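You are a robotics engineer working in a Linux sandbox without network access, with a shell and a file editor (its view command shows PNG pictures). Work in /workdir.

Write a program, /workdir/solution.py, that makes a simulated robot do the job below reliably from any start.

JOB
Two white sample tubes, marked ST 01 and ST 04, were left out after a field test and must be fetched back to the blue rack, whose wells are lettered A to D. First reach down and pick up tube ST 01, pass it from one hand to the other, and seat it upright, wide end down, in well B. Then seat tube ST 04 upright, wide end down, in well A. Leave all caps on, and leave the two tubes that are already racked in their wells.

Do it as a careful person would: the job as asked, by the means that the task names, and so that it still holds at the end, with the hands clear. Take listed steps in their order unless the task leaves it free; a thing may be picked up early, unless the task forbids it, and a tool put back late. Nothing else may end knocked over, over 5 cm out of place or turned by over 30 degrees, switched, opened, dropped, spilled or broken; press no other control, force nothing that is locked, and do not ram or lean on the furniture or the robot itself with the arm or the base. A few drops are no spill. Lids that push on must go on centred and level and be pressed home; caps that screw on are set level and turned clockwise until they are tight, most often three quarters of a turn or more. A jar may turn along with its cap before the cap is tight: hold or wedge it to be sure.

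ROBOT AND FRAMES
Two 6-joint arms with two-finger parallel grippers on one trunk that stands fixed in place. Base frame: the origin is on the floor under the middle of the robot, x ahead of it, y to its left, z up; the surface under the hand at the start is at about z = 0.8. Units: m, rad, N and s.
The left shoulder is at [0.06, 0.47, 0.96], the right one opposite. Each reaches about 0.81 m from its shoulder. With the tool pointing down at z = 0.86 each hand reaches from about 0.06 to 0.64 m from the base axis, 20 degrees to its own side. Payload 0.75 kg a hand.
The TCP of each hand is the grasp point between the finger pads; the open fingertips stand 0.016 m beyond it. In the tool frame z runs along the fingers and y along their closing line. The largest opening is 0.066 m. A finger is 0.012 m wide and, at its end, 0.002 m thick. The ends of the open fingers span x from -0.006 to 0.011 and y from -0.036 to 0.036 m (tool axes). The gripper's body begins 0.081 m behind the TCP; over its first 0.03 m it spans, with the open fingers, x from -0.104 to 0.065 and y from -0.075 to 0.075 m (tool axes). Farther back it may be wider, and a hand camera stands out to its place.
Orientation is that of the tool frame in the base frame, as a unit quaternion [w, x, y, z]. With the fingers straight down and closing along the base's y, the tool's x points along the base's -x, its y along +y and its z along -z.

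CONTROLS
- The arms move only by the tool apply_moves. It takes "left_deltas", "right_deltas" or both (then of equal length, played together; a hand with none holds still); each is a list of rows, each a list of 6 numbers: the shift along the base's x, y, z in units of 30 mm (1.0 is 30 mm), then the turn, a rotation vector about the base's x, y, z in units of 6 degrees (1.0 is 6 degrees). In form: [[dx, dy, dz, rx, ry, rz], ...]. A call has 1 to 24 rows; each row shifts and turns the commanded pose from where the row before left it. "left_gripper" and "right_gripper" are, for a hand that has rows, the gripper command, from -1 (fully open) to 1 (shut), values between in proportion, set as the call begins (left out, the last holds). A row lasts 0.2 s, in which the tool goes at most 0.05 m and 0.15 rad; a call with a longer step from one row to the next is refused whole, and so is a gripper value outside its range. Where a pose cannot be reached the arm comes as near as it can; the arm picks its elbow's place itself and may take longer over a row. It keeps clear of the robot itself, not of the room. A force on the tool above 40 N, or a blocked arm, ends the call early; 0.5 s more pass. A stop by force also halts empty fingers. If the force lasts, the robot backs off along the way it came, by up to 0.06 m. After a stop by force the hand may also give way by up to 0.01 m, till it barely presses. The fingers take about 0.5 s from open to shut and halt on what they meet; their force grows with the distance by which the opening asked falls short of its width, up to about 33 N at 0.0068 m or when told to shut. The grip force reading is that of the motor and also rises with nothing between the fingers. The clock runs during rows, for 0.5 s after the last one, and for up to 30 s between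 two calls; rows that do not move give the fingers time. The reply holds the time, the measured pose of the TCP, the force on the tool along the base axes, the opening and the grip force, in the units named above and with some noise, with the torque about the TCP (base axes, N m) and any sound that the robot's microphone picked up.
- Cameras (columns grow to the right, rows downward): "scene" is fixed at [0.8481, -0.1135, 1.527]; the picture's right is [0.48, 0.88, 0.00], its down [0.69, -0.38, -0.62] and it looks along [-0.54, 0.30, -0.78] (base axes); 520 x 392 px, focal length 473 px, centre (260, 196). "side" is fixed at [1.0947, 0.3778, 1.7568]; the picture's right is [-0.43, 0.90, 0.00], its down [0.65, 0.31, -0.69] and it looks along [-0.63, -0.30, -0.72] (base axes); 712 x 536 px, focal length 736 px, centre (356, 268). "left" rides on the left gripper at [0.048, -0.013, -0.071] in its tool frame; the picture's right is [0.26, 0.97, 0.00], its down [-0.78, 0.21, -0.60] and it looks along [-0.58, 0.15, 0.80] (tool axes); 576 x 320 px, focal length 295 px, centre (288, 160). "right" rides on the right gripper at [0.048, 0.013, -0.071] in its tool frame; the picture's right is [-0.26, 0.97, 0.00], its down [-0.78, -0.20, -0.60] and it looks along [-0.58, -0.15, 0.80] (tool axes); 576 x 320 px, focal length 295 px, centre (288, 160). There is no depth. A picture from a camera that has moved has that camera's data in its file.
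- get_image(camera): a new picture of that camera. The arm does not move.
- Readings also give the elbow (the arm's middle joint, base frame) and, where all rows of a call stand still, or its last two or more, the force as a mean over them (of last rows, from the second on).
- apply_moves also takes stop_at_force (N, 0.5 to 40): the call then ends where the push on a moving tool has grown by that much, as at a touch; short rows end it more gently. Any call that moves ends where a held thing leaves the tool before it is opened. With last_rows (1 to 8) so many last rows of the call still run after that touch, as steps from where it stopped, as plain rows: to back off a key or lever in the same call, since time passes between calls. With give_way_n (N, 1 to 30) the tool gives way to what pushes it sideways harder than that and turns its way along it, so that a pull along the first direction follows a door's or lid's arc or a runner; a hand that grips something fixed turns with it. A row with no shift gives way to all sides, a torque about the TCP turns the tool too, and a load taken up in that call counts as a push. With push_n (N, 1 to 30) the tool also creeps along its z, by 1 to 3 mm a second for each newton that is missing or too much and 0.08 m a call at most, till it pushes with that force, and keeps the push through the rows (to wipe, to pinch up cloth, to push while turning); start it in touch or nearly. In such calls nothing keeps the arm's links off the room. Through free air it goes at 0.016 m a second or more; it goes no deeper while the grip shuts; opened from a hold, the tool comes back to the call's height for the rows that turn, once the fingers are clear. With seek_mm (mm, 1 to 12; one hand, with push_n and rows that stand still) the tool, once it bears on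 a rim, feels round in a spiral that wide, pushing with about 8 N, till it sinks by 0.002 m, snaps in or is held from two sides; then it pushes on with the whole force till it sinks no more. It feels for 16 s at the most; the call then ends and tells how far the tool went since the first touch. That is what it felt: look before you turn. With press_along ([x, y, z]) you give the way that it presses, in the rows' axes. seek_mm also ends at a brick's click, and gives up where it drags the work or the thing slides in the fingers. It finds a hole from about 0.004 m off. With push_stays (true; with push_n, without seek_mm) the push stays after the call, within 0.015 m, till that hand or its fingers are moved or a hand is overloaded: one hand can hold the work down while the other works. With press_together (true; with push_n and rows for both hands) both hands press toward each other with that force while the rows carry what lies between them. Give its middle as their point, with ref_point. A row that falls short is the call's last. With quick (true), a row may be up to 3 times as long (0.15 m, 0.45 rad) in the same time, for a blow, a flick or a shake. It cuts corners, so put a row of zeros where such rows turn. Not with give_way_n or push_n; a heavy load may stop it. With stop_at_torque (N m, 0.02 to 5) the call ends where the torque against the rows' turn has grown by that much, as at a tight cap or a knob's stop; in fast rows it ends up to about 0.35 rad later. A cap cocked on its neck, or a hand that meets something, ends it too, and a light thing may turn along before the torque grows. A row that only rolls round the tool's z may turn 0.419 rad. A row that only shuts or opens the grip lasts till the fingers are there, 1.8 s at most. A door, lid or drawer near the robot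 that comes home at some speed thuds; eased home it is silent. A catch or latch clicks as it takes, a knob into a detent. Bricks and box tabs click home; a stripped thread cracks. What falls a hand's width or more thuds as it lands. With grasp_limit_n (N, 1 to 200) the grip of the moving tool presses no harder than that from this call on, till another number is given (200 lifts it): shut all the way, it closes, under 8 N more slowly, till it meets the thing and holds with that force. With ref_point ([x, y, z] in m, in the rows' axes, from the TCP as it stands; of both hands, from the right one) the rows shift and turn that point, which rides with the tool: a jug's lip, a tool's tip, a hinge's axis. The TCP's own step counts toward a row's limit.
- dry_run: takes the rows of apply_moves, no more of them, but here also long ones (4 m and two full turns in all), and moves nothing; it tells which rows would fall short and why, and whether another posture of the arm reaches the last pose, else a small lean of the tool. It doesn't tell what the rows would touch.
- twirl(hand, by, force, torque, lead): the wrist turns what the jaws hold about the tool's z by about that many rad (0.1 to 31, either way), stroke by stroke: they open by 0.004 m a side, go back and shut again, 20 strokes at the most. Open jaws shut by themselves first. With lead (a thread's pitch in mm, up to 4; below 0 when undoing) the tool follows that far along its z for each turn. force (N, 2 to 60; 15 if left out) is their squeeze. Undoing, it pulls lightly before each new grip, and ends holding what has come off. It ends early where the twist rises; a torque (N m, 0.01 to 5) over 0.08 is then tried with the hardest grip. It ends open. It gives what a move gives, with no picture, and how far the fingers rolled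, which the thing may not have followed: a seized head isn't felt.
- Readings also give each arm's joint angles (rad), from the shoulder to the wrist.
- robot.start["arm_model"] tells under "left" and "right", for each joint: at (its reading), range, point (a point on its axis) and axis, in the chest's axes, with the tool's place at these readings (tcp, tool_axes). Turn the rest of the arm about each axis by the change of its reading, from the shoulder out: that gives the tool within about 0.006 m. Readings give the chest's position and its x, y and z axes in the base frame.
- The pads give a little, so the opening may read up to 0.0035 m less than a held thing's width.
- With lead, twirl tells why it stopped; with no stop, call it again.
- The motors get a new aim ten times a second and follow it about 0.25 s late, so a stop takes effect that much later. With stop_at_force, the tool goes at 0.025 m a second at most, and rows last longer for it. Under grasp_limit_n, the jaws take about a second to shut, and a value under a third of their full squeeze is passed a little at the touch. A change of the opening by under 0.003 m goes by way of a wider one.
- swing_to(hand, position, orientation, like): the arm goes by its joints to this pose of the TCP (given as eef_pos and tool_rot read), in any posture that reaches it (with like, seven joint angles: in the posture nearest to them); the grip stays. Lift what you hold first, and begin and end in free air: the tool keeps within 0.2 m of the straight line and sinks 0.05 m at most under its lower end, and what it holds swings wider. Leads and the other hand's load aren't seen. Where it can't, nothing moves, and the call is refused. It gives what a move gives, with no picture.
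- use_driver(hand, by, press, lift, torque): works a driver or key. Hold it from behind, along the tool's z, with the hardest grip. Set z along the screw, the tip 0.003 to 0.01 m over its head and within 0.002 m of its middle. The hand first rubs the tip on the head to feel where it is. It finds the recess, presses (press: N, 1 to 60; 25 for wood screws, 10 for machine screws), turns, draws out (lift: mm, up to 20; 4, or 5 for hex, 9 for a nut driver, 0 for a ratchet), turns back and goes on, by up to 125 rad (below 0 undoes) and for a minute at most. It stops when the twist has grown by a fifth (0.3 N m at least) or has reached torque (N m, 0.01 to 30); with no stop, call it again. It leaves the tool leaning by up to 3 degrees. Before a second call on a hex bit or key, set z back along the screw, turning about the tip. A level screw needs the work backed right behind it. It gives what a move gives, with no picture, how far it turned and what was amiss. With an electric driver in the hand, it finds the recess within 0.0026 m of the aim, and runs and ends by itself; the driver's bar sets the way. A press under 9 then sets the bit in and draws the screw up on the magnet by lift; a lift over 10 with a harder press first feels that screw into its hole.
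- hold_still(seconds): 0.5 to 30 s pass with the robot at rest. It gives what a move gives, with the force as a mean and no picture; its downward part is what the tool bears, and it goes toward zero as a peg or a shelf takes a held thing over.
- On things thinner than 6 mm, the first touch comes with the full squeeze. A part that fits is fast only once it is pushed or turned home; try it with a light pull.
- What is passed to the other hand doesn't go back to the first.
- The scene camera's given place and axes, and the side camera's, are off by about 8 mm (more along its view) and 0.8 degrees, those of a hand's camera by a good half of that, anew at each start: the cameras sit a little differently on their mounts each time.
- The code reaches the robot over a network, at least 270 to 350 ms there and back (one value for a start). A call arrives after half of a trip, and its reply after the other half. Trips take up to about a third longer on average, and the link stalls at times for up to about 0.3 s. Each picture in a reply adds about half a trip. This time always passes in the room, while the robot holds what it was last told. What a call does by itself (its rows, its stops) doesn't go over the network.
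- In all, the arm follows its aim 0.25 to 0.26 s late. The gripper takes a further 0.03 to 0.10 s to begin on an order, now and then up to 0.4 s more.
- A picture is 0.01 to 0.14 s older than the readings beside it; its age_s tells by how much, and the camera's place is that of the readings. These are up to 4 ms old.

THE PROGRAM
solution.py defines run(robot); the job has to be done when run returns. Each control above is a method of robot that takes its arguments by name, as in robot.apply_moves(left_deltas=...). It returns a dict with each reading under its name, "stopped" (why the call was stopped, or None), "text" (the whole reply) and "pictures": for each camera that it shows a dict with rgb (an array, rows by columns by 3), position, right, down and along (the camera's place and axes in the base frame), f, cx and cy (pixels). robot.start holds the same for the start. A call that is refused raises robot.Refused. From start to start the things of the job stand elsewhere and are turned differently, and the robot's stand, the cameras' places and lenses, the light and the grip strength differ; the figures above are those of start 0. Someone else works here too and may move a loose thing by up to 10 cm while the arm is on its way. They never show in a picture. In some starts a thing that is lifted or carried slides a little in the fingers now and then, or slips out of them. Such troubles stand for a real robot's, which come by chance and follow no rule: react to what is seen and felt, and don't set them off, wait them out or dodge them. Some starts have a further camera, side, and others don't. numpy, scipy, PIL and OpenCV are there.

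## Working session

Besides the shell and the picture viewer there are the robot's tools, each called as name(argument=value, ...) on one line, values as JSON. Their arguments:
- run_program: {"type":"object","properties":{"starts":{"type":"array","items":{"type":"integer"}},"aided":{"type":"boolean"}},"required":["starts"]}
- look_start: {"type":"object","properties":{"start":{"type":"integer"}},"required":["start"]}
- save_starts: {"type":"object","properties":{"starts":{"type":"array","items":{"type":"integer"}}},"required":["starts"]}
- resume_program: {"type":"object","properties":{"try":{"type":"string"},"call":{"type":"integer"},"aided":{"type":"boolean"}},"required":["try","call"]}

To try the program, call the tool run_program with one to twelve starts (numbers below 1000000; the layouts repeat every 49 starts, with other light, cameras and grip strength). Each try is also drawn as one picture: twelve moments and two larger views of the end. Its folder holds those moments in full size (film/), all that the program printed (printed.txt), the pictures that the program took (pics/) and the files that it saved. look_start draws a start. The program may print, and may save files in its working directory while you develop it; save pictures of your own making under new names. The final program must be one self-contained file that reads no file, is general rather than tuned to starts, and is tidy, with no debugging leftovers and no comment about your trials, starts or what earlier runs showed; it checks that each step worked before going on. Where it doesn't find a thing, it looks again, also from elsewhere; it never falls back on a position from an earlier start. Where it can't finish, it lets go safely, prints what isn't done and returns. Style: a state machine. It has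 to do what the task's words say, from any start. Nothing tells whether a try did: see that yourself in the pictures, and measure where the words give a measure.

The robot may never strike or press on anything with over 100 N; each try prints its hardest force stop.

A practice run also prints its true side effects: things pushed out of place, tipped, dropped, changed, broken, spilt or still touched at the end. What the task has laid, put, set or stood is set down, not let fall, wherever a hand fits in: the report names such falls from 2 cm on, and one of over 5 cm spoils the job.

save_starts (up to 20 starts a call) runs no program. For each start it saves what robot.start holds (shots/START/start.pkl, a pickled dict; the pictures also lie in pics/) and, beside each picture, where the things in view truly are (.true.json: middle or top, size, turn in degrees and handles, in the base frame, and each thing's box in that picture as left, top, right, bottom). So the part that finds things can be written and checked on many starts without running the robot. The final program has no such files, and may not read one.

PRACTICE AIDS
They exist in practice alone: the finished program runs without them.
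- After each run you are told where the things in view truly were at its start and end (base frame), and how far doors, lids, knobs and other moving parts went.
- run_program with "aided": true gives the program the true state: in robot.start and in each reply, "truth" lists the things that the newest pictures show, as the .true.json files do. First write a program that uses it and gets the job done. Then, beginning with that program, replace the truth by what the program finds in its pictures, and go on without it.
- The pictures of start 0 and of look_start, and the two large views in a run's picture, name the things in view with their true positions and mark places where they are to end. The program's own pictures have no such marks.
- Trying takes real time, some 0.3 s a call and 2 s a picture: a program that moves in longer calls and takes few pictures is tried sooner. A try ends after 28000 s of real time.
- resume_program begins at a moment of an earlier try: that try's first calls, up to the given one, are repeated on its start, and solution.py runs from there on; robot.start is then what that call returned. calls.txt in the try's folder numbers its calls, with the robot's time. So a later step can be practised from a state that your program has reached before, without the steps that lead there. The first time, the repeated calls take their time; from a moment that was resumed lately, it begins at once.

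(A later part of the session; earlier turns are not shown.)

run_program(starts=[382543,952034,874322,209883,594485,970169,761626], aided=true)

```text
start 382543: the program ran to its end; ended at 295 s after 204 calls; force stops 0; side effects: none; picture: runs/024_start382543/film.png
truly, at the start (base frame, m): sample tube middle [0.517, 0.24, 0.895], turned 175.0 degrees; rack well B top [0.534, -0.082, 0.808], turned -90.0 degrees; sample tube middle [0.442, 0.076, 0.895], turned 172.0 degrees; rack well A top [0.534, -0.016, 0.808], turned -90.0 degrees; tube cap middle [0.442, 0.076, 0.986], turned 172.0 degrees; tube cap middle [0.517, 0.24, 0.986], turned 175.0 degrees; tube cap middle [0.534, -0.148, 0.995], turned -80.0 degrees; tube cap middle [0.534, -0.214, 0.995], turned -105.0 degrees; sample tube middle [0.534, -0.148, 0.903], turned -80.0 degrees; sample tube middle [0.534, -0.214, 0.903], turned -105.0 degrees; blue tube rack middle [0.53, -0.115, 0.819], turned -90.0 degrees; crust crumb middle [0.505, 0.209, 0.804], turned -71.0 degrees; crust crumb middle [0.555, 0.197, 0.803], turned 88.0 degrees; crust crumb middle [0.564, 0.212, 0.803], turned 82.0 degrees; crust crumb middle [0.554, 0.321, 0.804], turned 0.0 degrees; crust crumb middle [0.584, 0.248, 0.804], turned 28.0 degrees
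truly, at the end (base frame, m): sample tube middle [0.535, -0.081, 0.903], turned 17.0 degrees; rack well B top [0.534, -0.082, 0.808], turned -90.0 degrees; sample tube middle [0.532, -0.015, 0.903], turned 131.0 degrees; rack well A top [0.534, -0.016, 0.808], turned -90.0 degrees; tube cap middle [0.534, -0.214, 0.995], turned -105.0 degrees; tube cap middle [0.534, -0.148, 0.995], turned -80.0 degrees; sample tube middle [0.534, -0.214, 0.903], turned -105.0 degrees; tube cap middle [0.535, -0.081, 0.995], turned 17.0 degrees; crust crumb middle [0.557, 0.365, 0.804], turned -38.0 degrees; sample tube middle [0.534, -0.148, 0.903], turned -80.0 degrees; crust crumb middle [0.554, 0.321, 0.804], turned 0.0 degrees; crust crumb middle [0.506, 0.552, 0.803], turned -69.0 degrees; crust crumb middle [0.519, 0.237, 0.804], turned -37.0 degrees; crust crumb middle [0.573, 0.44, 0.803], turned -72.0 degrees; crust crumb middle [0.505, 0.209, 0.804], turned -71.0 degrees; grey rock core middle [0.545, -0.551, 0.809], turned -90.0 degrees
truly, parts that move: tester power switch turns from 0 (shut) to 18 (open) degrees: -0 at the start, -0 to -0 on the way, -0 at the end
Both tubes are seated in their wells.

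start 952034: the program ran to its end; ended at 306 s after 206 calls; force stops 0; side effects: none; picture: runs/024_start952034/film.png
truly, at the start (base frame, m): sample tube middle [0.569, 0.131, 0.895], turned -21.0 degrees; rack well B top [0.534, -0.082, 0.808], turned -90.0 degrees; sample tube middle [0.351, 0.021, 0.895], turned 111.0 degrees; rack well A top [0.534, -0.016, 0.808], turned -90.0 degrees; tube cap middle [0.351, 0.021, 0.986], turned 111.0 degrees; tube cap middle [0.569, 0.131, 0.986], turned -21.0 degrees; crust crumb middle [0.505, 0.209, 0.804], turned -71.0 degrees; crust crumb middle [0.519, 0.237, 0.804], turned -37.0 degrees; crust crumb middle [0.564, 0.212, 0.803], turned 82.0 degrees; tube cap middle [0.534, -0.148, 0.995], turned -80.0 degrees; crust crumb middle [0.584, 0.248, 0.804], turned 28.0 degrees; crust crumb middle [0.554, 0.321, 0.804], turned 0.0 degrees; tube cap middle [0.534, -0.214, 0.995], turned -105.0 degrees; crust crumb middle [0.557, 0.365, 0.804], turned -38.0 degrees; sample tube middle [0.534, -0.148, 0.903], turned -80.0 degrees; sample tube middle [0.534, -0.214, 0.903], turned -105.0 degrees
truly, at the end (base frame, m): sample tube middle [0.534, -0.081, 0.903], turned -148.0 degrees; rack well B top [0.534, -0.082, 0.808], turned -90.0 degrees; sample tube middle [0.534, -0.017, 0.903], turned 84.0 degrees; rack well A top [0.534, -0.016, 0.808], turned -90.0 degrees; tube cap middle [0.534, -0.214, 0.995], turned -105.0 degrees; tube cap middle [0.534, -0.148, 0.995], turned -80.0 degrees; sample tube middle [0.534, -0.214, 0.903], turned -105.0 degrees; crust crumb middle [0.557, 0.365, 0.804], turned -38.0 degrees; tube cap middle [0.534, -0.081, 0.995], turned -148.0 degrees;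 crust crumb middle [0.554, 0.321, 0.804], turned 0.0 degrees; crust crumb middle [0.519, 0.237, 0.804], turned -37.0 degrees; sample tube middle [0.534, -0.148, 0.903], turned -80.0 degrees; crust crumb middle [0.505, 0.209, 0.804], turned -71.0 degrees; grey rock core middle [0.545, -0.551, 0.809], turned -90.0 degrees; brown rock core middle [0.545, -0.591, 0.809], turned -90.0 degrees; crust crumb middle [0.584, 0.248, 0.804], turned 28.0 degrees
Both tubes are seated in their wells.

start 874322: the program ran to its end; ended at 367 s after 246 calls; force stops 0; side effects: none; picture: runs/024_start874322/film.png
truly, at the start (base frame, m): sample tube middle [0.579, 0.117, 0.895], turned 127.0 degrees; rack well B top [0.534, -0.082, 0.808], turned -90.0 degrees; sample tube middle [0.308, 0.057, 0.895], turned 32.0 degrees; rack well A top [0.534, -0.016, 0.808], turned -90.0 degrees; tube cap middle [0.308, 0.057, 0.986], turned 32.0 degrees; tube cap middle [0.534, -0.148, 0.995], turned -80.0 degrees; tube cap middle [0.534, -0.214, 0.995], turned -105.0 degrees; sample tube middle [0.534, -0.148, 0.903], turned -80.0 degrees; sample tube middle [0.534, -0.214, 0.903], turned -105.0 degrees; tube cap middle [0.579, 0.117, 0.986], turned 127.0 degrees; blue tube rack middle [0.53, -0.115, 0.819], turned -90.0 degrees; crust crumb middle [0.505, 0.209, 0.804], turned -71.0 degrees; crust crumb middle [0.519, 0.237, 0.804], turned -37.0 degrees; crust crumb middle [0.564, 0.212, 0.803], turned 82.0 degrees; crust crumb middle [0.584, 0.248, 0.804], turned 28.0 degrees; crust crumb middle [0.554, 0.321, 0.804], turned 0.0 degrees
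truly, at the end (base frame, m): sample tube middle [0.533, -0.081, 0.903], turned -15.0 degrees; rack well B top [0.534, -0.082, 0.808], turned -90.0 degrees; sample tube middle [0.535, -0.015, 0.903], turned -16.0 degrees; rack well A top [0.534, -0.016, 0.808], turned -90.0 degrees; tube cap middle [0.534, -0.214, 0.995], turned -105.0 degrees; tube cap middle [0.534, -0.148, 0.995], turned -80.0 degrees; sample tube middle [0.534, -0.214, 0.903], turned -105.0 degrees; tube cap middle [0.533, -0.081, 0.995], turned -15.0 degrees; crust crumb middle [0.554, 0.321, 0.804], turned 0.0 degrees; sample tube middle [0.534, -0.148, 0.903], turned -80.0 degrees; crust crumb middle [0.519, 0.237, 0.804], turned -37.0 degrees; crust crumb middle [0.505, 0.209, 0.804], turned -71.0 degrees; grey rock core middle [0.545, -0.551, 0.809], turned -90.0 degrees; crust crumb middle [0.584, 0.248, 0.804], turned 28.0 degrees; crust crumb middle [0.564, 0.212, 0.803], turned 82.0 degrees; brown rock core middle [0.545, -0.591, 0.809], turned -90.0 degrees
truly, parts that move: tester power switch turns from 0 (shut) to 18 (open) degrees: -0 at the start, -0 to -0 on the way, -0 at the end
Could not bring the tube over its well: there is no clear way for the right hand
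Both tubes are seated in their wells.

start 209883: the program ran to its end; ended at 307 s after 213 calls; force stops 0; side effects: none; picture: runs/024_start209883/film.png
truly, at the start (base frame, m): sample tube middle [0.542, 0.174, 0.895], turned 143.0 degrees; rack well B top [0.534, -0.082, 0.808], turned -90.0 degrees; sample tube middle [0.437, 0.029, 0.895], turned 43.0 degrees; rack well A top [0.534, -0.016, 0.808], turned -90.0 degrees; tube cap middle [0.437, 0.029, 0.986], turned 43.0 degrees; tube cap middle [0.534, -0.148, 0.995], turned -80.0 degrees; tube cap middle [0.534, -0.214, 0.995], turned -105.0 degrees; sample tube middle [0.534, -0.148, 0.903], turned -80.0 degrees; gravel stone middle [0.487, 0.776, 0.805], turned 44.0 degrees; sample tube middle [0.534, -0.214, 0.903], turned -105.0 degrees; gravel stone middle [0.497, 0.789, 0.803], turned -33.0 degrees; pebble middle [0.496, 0.813, 0.804], turned -47.0 degrees; gravel stone middle [0.493, 0.839, 0.805], turned -20.0 degrees; gravel stone middle [0.486, 0.866, 0.804], turned 48.0 degrees; pebble middle [0.517, 0.793, 0.804], turned -64.0 degrees; crust crumb middle [0.519, 0.706, 0.803], turned -22.0 degrees
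truly, at the end (base frame, m): sample tube middle [0.534, -0.082, 0.903], turned 5.0 degrees; rack well B top [0.534, -0.082, 0.808], turned -90.0 degrees; sample tube middle [0.532, -0.015, 0.903], turned 11.0 degrees; rack well A top [0.534, -0.016, 0.808], turned -90.0 degrees; tube cap middle [0.534, -0.214, 0.995], turned -105.0 degrees; tube cap middle [0.534, -0.148, 0.995], turned -80.0 degrees; sample tube middle [0.534, -0.214, 0.903], turned -105.0 degrees; tube cap middle [0.534, -0.082, 0.995], turned 5.0 degrees; sample tube middle [0.534, -0.148, 0.903], turned -80.0 degrees; crust crumb middle [0.557, 0.365, 0.804], turned -38.0 degrees; crust crumb middle [0.554, 0.321, 0.804], turned 0.0 degrees; crust crumb middle [0.519, 0.237, 0.804], turned -37.0 degrees; crust crumb middle [0.573, 0.44, 0.803], turned -72.0 degrees; grey rock core middle [0.545, -0.551, 0.809], turned -90.0 degrees; crust crumb middle [0.505, 0.209, 0.804], turned -71.0 degrees; brown rock core middle [0.545, -0.591, 0.809], turned -90.0 degrees
truly, parts that move: tester power switch turns from 0 (shut) to 18 (open) degrees: -0 at the start, -0 to -0 on the way, -0 at the end
Both tubes are seated in their wells.

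start 594485: the program ran to its end; ended at 297 s after 200 calls; force stops 0; side effects: none; picture: runs/024_start594485/film.png
truly, at the start (base frame, m): sample tube middle [0.496, 0.174, 0.895], turned 68.0 degrees; rack well B top [0.534, -0.082, 0.808], turned -90.0 degrees; sample tube middle [0.366, 0.044, 0.895], turned 166.0 degrees; rack well A top [0.534, -0.016, 0.808], turned -90.0 degrees; tube cap middle [0.366, 0.044, 0.986], turned 166.0 degrees; tube cap middle [0.534, -0.148, 0.995], turned -80.0 degrees; tube cap middle [0.534, -0.214, 0.995], turned -105.0 degrees; tube cap middle [0.496, 0.174, 0.986], turned 68.0 degrees; sample tube middle [0.534, -0.148, 0.903], turned -80.0 degrees; sample tube middle [0.534, -0.214, 0.903], turned -105.0 degrees; blue tube rack middle [0.53, -0.115, 0.819], turned -90.0 degrees; crust crumb middle [0.505, 0.209, 0.804], turned -71.0 degrees; crust crumb middle [0.519, 0.237, 0.804], turned -37.0 degrees; crust crumb middle [0.564, 0.212, 0.803], turned 82.0 degrees; crust crumb middle [0.677, 0.041, 0.803], turned 41.0 degrees; crust crumb middle [0.554, 0.321, 0.804], turned 0.0 degrees
truly, at the end (base frame, m): sample tube middle [0.535, -0.08, 0.903], turned -75.0 degrees; rack well B top [0.534, -0.082, 0.808], turned -90.0 degrees; sample tube middle [0.535, -0.018, 0.903], turned 135.0 degrees; rack well A top [0.534, -0.016, 0.808], turned -90.0 degrees; tube cap middle [0.534, -0.214, 0.995], turned -105.0 degrees; tube cap middle [0.534, -0.148, 0.995], turned -80.0 degrees; sample tube middle [0.534, -0.214, 0.903], turned -105.0 degrees; crust crumb middle [0.557, 0.365, 0.804], turned -38.0 degrees; tube cap middle [0.535, -0.08, 0.995], turned -75.0 degrees; crust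 crumb middle [0.554, 0.321, 0.804], turned 0.0 degrees; sample tube middle [0.534, -0.148, 0.903], turned -80.0 degrees; crust crumb middle [0.519, 0.237, 0.804], turned -37.0 degrees; crust crumb middle [0.505, 0.209, 0.804], turned -71.0 degrees; grey rock core middle [0.545, -0.551, 0.809], turned -90.0 degrees; crust crumb middle [0.584, 0.248, 0.804], turned 28.0 degrees; crust crumb middle [0.564, 0.212, 0.803], turned 82.0 degrees
truly, parts that move: tester power switch turns from 0 (shut) to 18 (open) degrees: -0 at the start, -0 to -0 on the way, -0 at the end
Both tubes are seated in their wells.

start 970169: the program ran to its end; ended at 294 s after 216 calls; force stops 0; side effects: none; picture: runs/024_start970169/film.png
truly, at the start (base frame, m): sample tube middle [0.622, 0.342, 0.895], turned -89.0 degrees; rack well B top [0.534, -0.032, 0.808], turned -90.0 degrees; sample tube middle [0.402, 0.227, 0.895], turned -57.0 degrees; rack well A top [0.534, 0.034, 0.808], turned -90.0 degrees; tube cap middle [0.534, -0.098, 0.995], turned -80.0 degrees; tube cap middle [0.402, 0.227, 0.986], turned -57.0 degrees; tube cap middle [0.534, -0.164, 0.995], turned -105.0 degrees; sample tube middle [0.534, -0.098, 0.903], turned -80.0 degrees; tube cap middle [0.622, 0.342, 0.986], turned -89.0 degrees; sample tube middle [0.534, -0.164, 0.903], turned -105.0 degrees; blue tube rack middle [0.53, -0.065, 0.819], turned -90.0 degrees; crust crumb middle [0.557, 0.415, 0.804], turned -38.0 degrees; crust crumb middle [0.554, 0.371, 0.804], turned 0.0 degrees; crust crumb middle [0.573, 0.49, 0.803], turned -72.0 degrees; crust crumb middle [0.519, 0.287, 0.804], turned -37.0 degrees; crust crumb middle [0.505, 0.259, 0.804], turned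 -71.0 degrees
truly, at the end (base frame, m): sample tube middle [0.534, -0.031, 0.903], turned 107.0 degrees; rack well B top [0.534, -0.032, 0.808], turned -90.0 degrees; sample tube middle [0.534, 0.033, 0.903], turned 3.0 degrees; rack well A top [0.534, 0.034, 0.808], turned -90.0 degrees; tube cap middle [0.534, -0.164, 0.995], turned -105.0 degrees; tube cap middle [0.534, -0.098, 0.995], turned -80.0 degrees; crust crumb middle [0.519, 0.287, 0.804], turned -37.0 degrees; crust crumb middle [0.554, 0.371, 0.804], turned 0.0 degrees; sample tube middle [0.534, -0.164, 0.903], turned -105.0 degrees; crust crumb middle [0.557, 0.415, 0.804], turned -38.0 degrees; crust crumb middle [0.505, 0.259, 0.804], turned -71.0 degrees; grey rock core middle [0.545, -0.501, 0.809], turned -90.0 degrees; crust crumb middle [0.573, 0.49, 0.803], turned -72.0 degrees; crust crumb middle [0.564, 0.262, 0.803], turned 82.0 degrees; crust crumb middle [0.584, 0.298, 0.804], turned 28.0 degrees; brown rock core middle [0.545, -0.541, 0.809], turned -90.0 degrees
truly, parts that move: tester power switch turns from 0 (shut) to 18 (open) degrees: -0 at the start, -0 to -0 on the way, -0 at the end
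Both tubes are seated in their wells.

start 761626: the program ran to its end; ended at 332 s after 231 calls; force stops 0; side effects: none; picture: runs/024_start761626/film.png
truly, at the start (base frame, m): sample tube middle [0.51, 0.222, 0.895], turned 123.0 degrees; rack well B top [0.534, -0.132, 0.808], turned -90.0 degrees; sample tube middle [0.349, 0.107, 0.895], turned 89.0 degrees; rack well A top [0.534, -0.066, 0.808], turned -90.0 degrees; tube cap middle [0.534, -0.198, 0.995], turned -80.0 degrees; tube cap middle [0.349, 0.107, 0.986], turned 89.0 degrees; sample tube middle [0.534, -0.198, 0.903], turned -80.0 degrees; tube cap middle [0.534, -0.264, 0.995], turned -105.0 degrees; sample tube middle [0.534, -0.264, 0.903], turned -105.0 degrees; blue tube rack middle [0.53, -0.165, 0.819], turned -90.0 degrees; gravel stone middle [0.487, 0.726, 0.805], turned 44.0 degrees; gravel stone middle [0.486, 0.816, 0.804], turned 48.0 degrees; gravel stone middle [0.493, 0.789, 0.805], turned -20.0 degrees; pebble middle [0.496, 0.763, 0.804], turned -47.0 degrees; gravel stone middle [0.497, 0.74, 0.803], turned -33.0 degrees; near front castor brake middle [0.596, 0.836, 0.915], turned to -0.0 degrees (shut 0.0, open 22.0)
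truly, at the end (base frame, m): sample tube middle [0.535, -0.131, 0.903], turned -66.0 degrees; rack well B top [0.534, -0.132, 0.808], turned -90.0 degrees; sample tube middle [0.537, -0.064, 0.903], turned 36.0 degrees; rack well A top [0.534, -0.066, 0.808], turned -90.0 degrees; tube cap middle [0.534, -0.264, 0.995], turned -105.0 degrees; tube cap middle [0.534, -0.198, 0.995], turned -80.0 degrees; sample tube middle [0.534, -0.264, 0.903], turned -105.0 degrees; tube cap middle [0.535, -0.131, 0.995], turned -66.0 degrees; sample tube middle [0.534, -0.198, 0.903], turned -80.0 degrees; tube cap middle [0.537, -0.064, 0.995], turned 36.0 degrees; grey rock core middle [0.545, -0.601, 0.809], turned -90.0 degrees; blue tube rack middle [0.53, -0.165, 0.819], turned -90.0 degrees; crust crumb middle [0.559, 0.583, 0.804], turned 4.0 degrees; brown rock core middle [0.545, -0.641, 0.809], turned -90.0 degrees; tester power switch middle [0.736, -0.403, 0.891], turned to -0.0 degrees (shut 0.0, open 18.0); white core tray middle [0.545, -0.64, 0.806], turned -90.0 degrees
truly, parts that move: near front castor brake turns from 0 (shut) to 22 (open) degrees: -0 at the start, -0 to -0 on the way, -0 at the end; tester power switch turns from 0 (shut) to 18 (open) degrees: -0 at the start, -0 to -0 on the way, -0 at the end
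Both tubes are seated in their wells.
```

```bash
cd /workdir; ls; ls dev; cat dev/build.sh; wc -l dev/p*.py solution.py
```

```text
__pycache__
dev
dev_v1
pics
runs
shots
solution.py
start0
__pycache__
ba.py
bench.pkl
bench.py
build.sh
debug.py
dig.py
ed.py
errs.pkl
f0.txt
f1.txt
fake.py
fake_all.txt
fake_all2.txt
fits.pkl
kin.py
lib.py
m0.png
m1.png
mkbench.py
mont.py
old
p0_base.py
p1_vision.py
p2_label.py
p3_arm.py
p4_plan.py
p5_world.py
p6_job.py
rep.py
replay.py
summ.py
t1.py
t10.py
t11.py
t12.py
t13.py
t14.py
t2.py
t20.py
t21.py
t22.py
t23.py
t24.py
t25.py
t26.py
t27.py
t28.py
t29.py
t3.py
t30.py
t31.py
t32.py
t33.py
t34.py
t35.py
t36.py
t37.py
t38.py
t39.py
t4.py
t40.py
t41.py
t5.py
t6.py
t7.py
t8.py
t9.py
#!/bin/bash
# build.sh [dev [opts]] : writes solution.py
cd /workdir
python - "$@" <<'PY'
import glob,sys
parts=[open(f).read().strip('\n') for f in sorted(glob.glob('dev/p[0-9]_*.py'))]
s='\n\n\n'.join(parts)+'\n'
if len(sys.argv)>1: s+='_OPT=dict(%s)\n'%(sys.argv[2] if len(sys.argv)>2 else '')+open('dev/debug.py').read()
open('solution.py','w').write(s)
PY
python -m py_compile solution.py && wc -l solution.py
   154 dev/p0_base.py
   528 dev/p1_vision.py
    56 dev/p2_label.py
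   350 dev/p3_arm.py
   140 dev/p4_plan.py
   427 dev/p5_world.py
   365 dev/p6_job.py
  2170 solution.py
  4190 total
```

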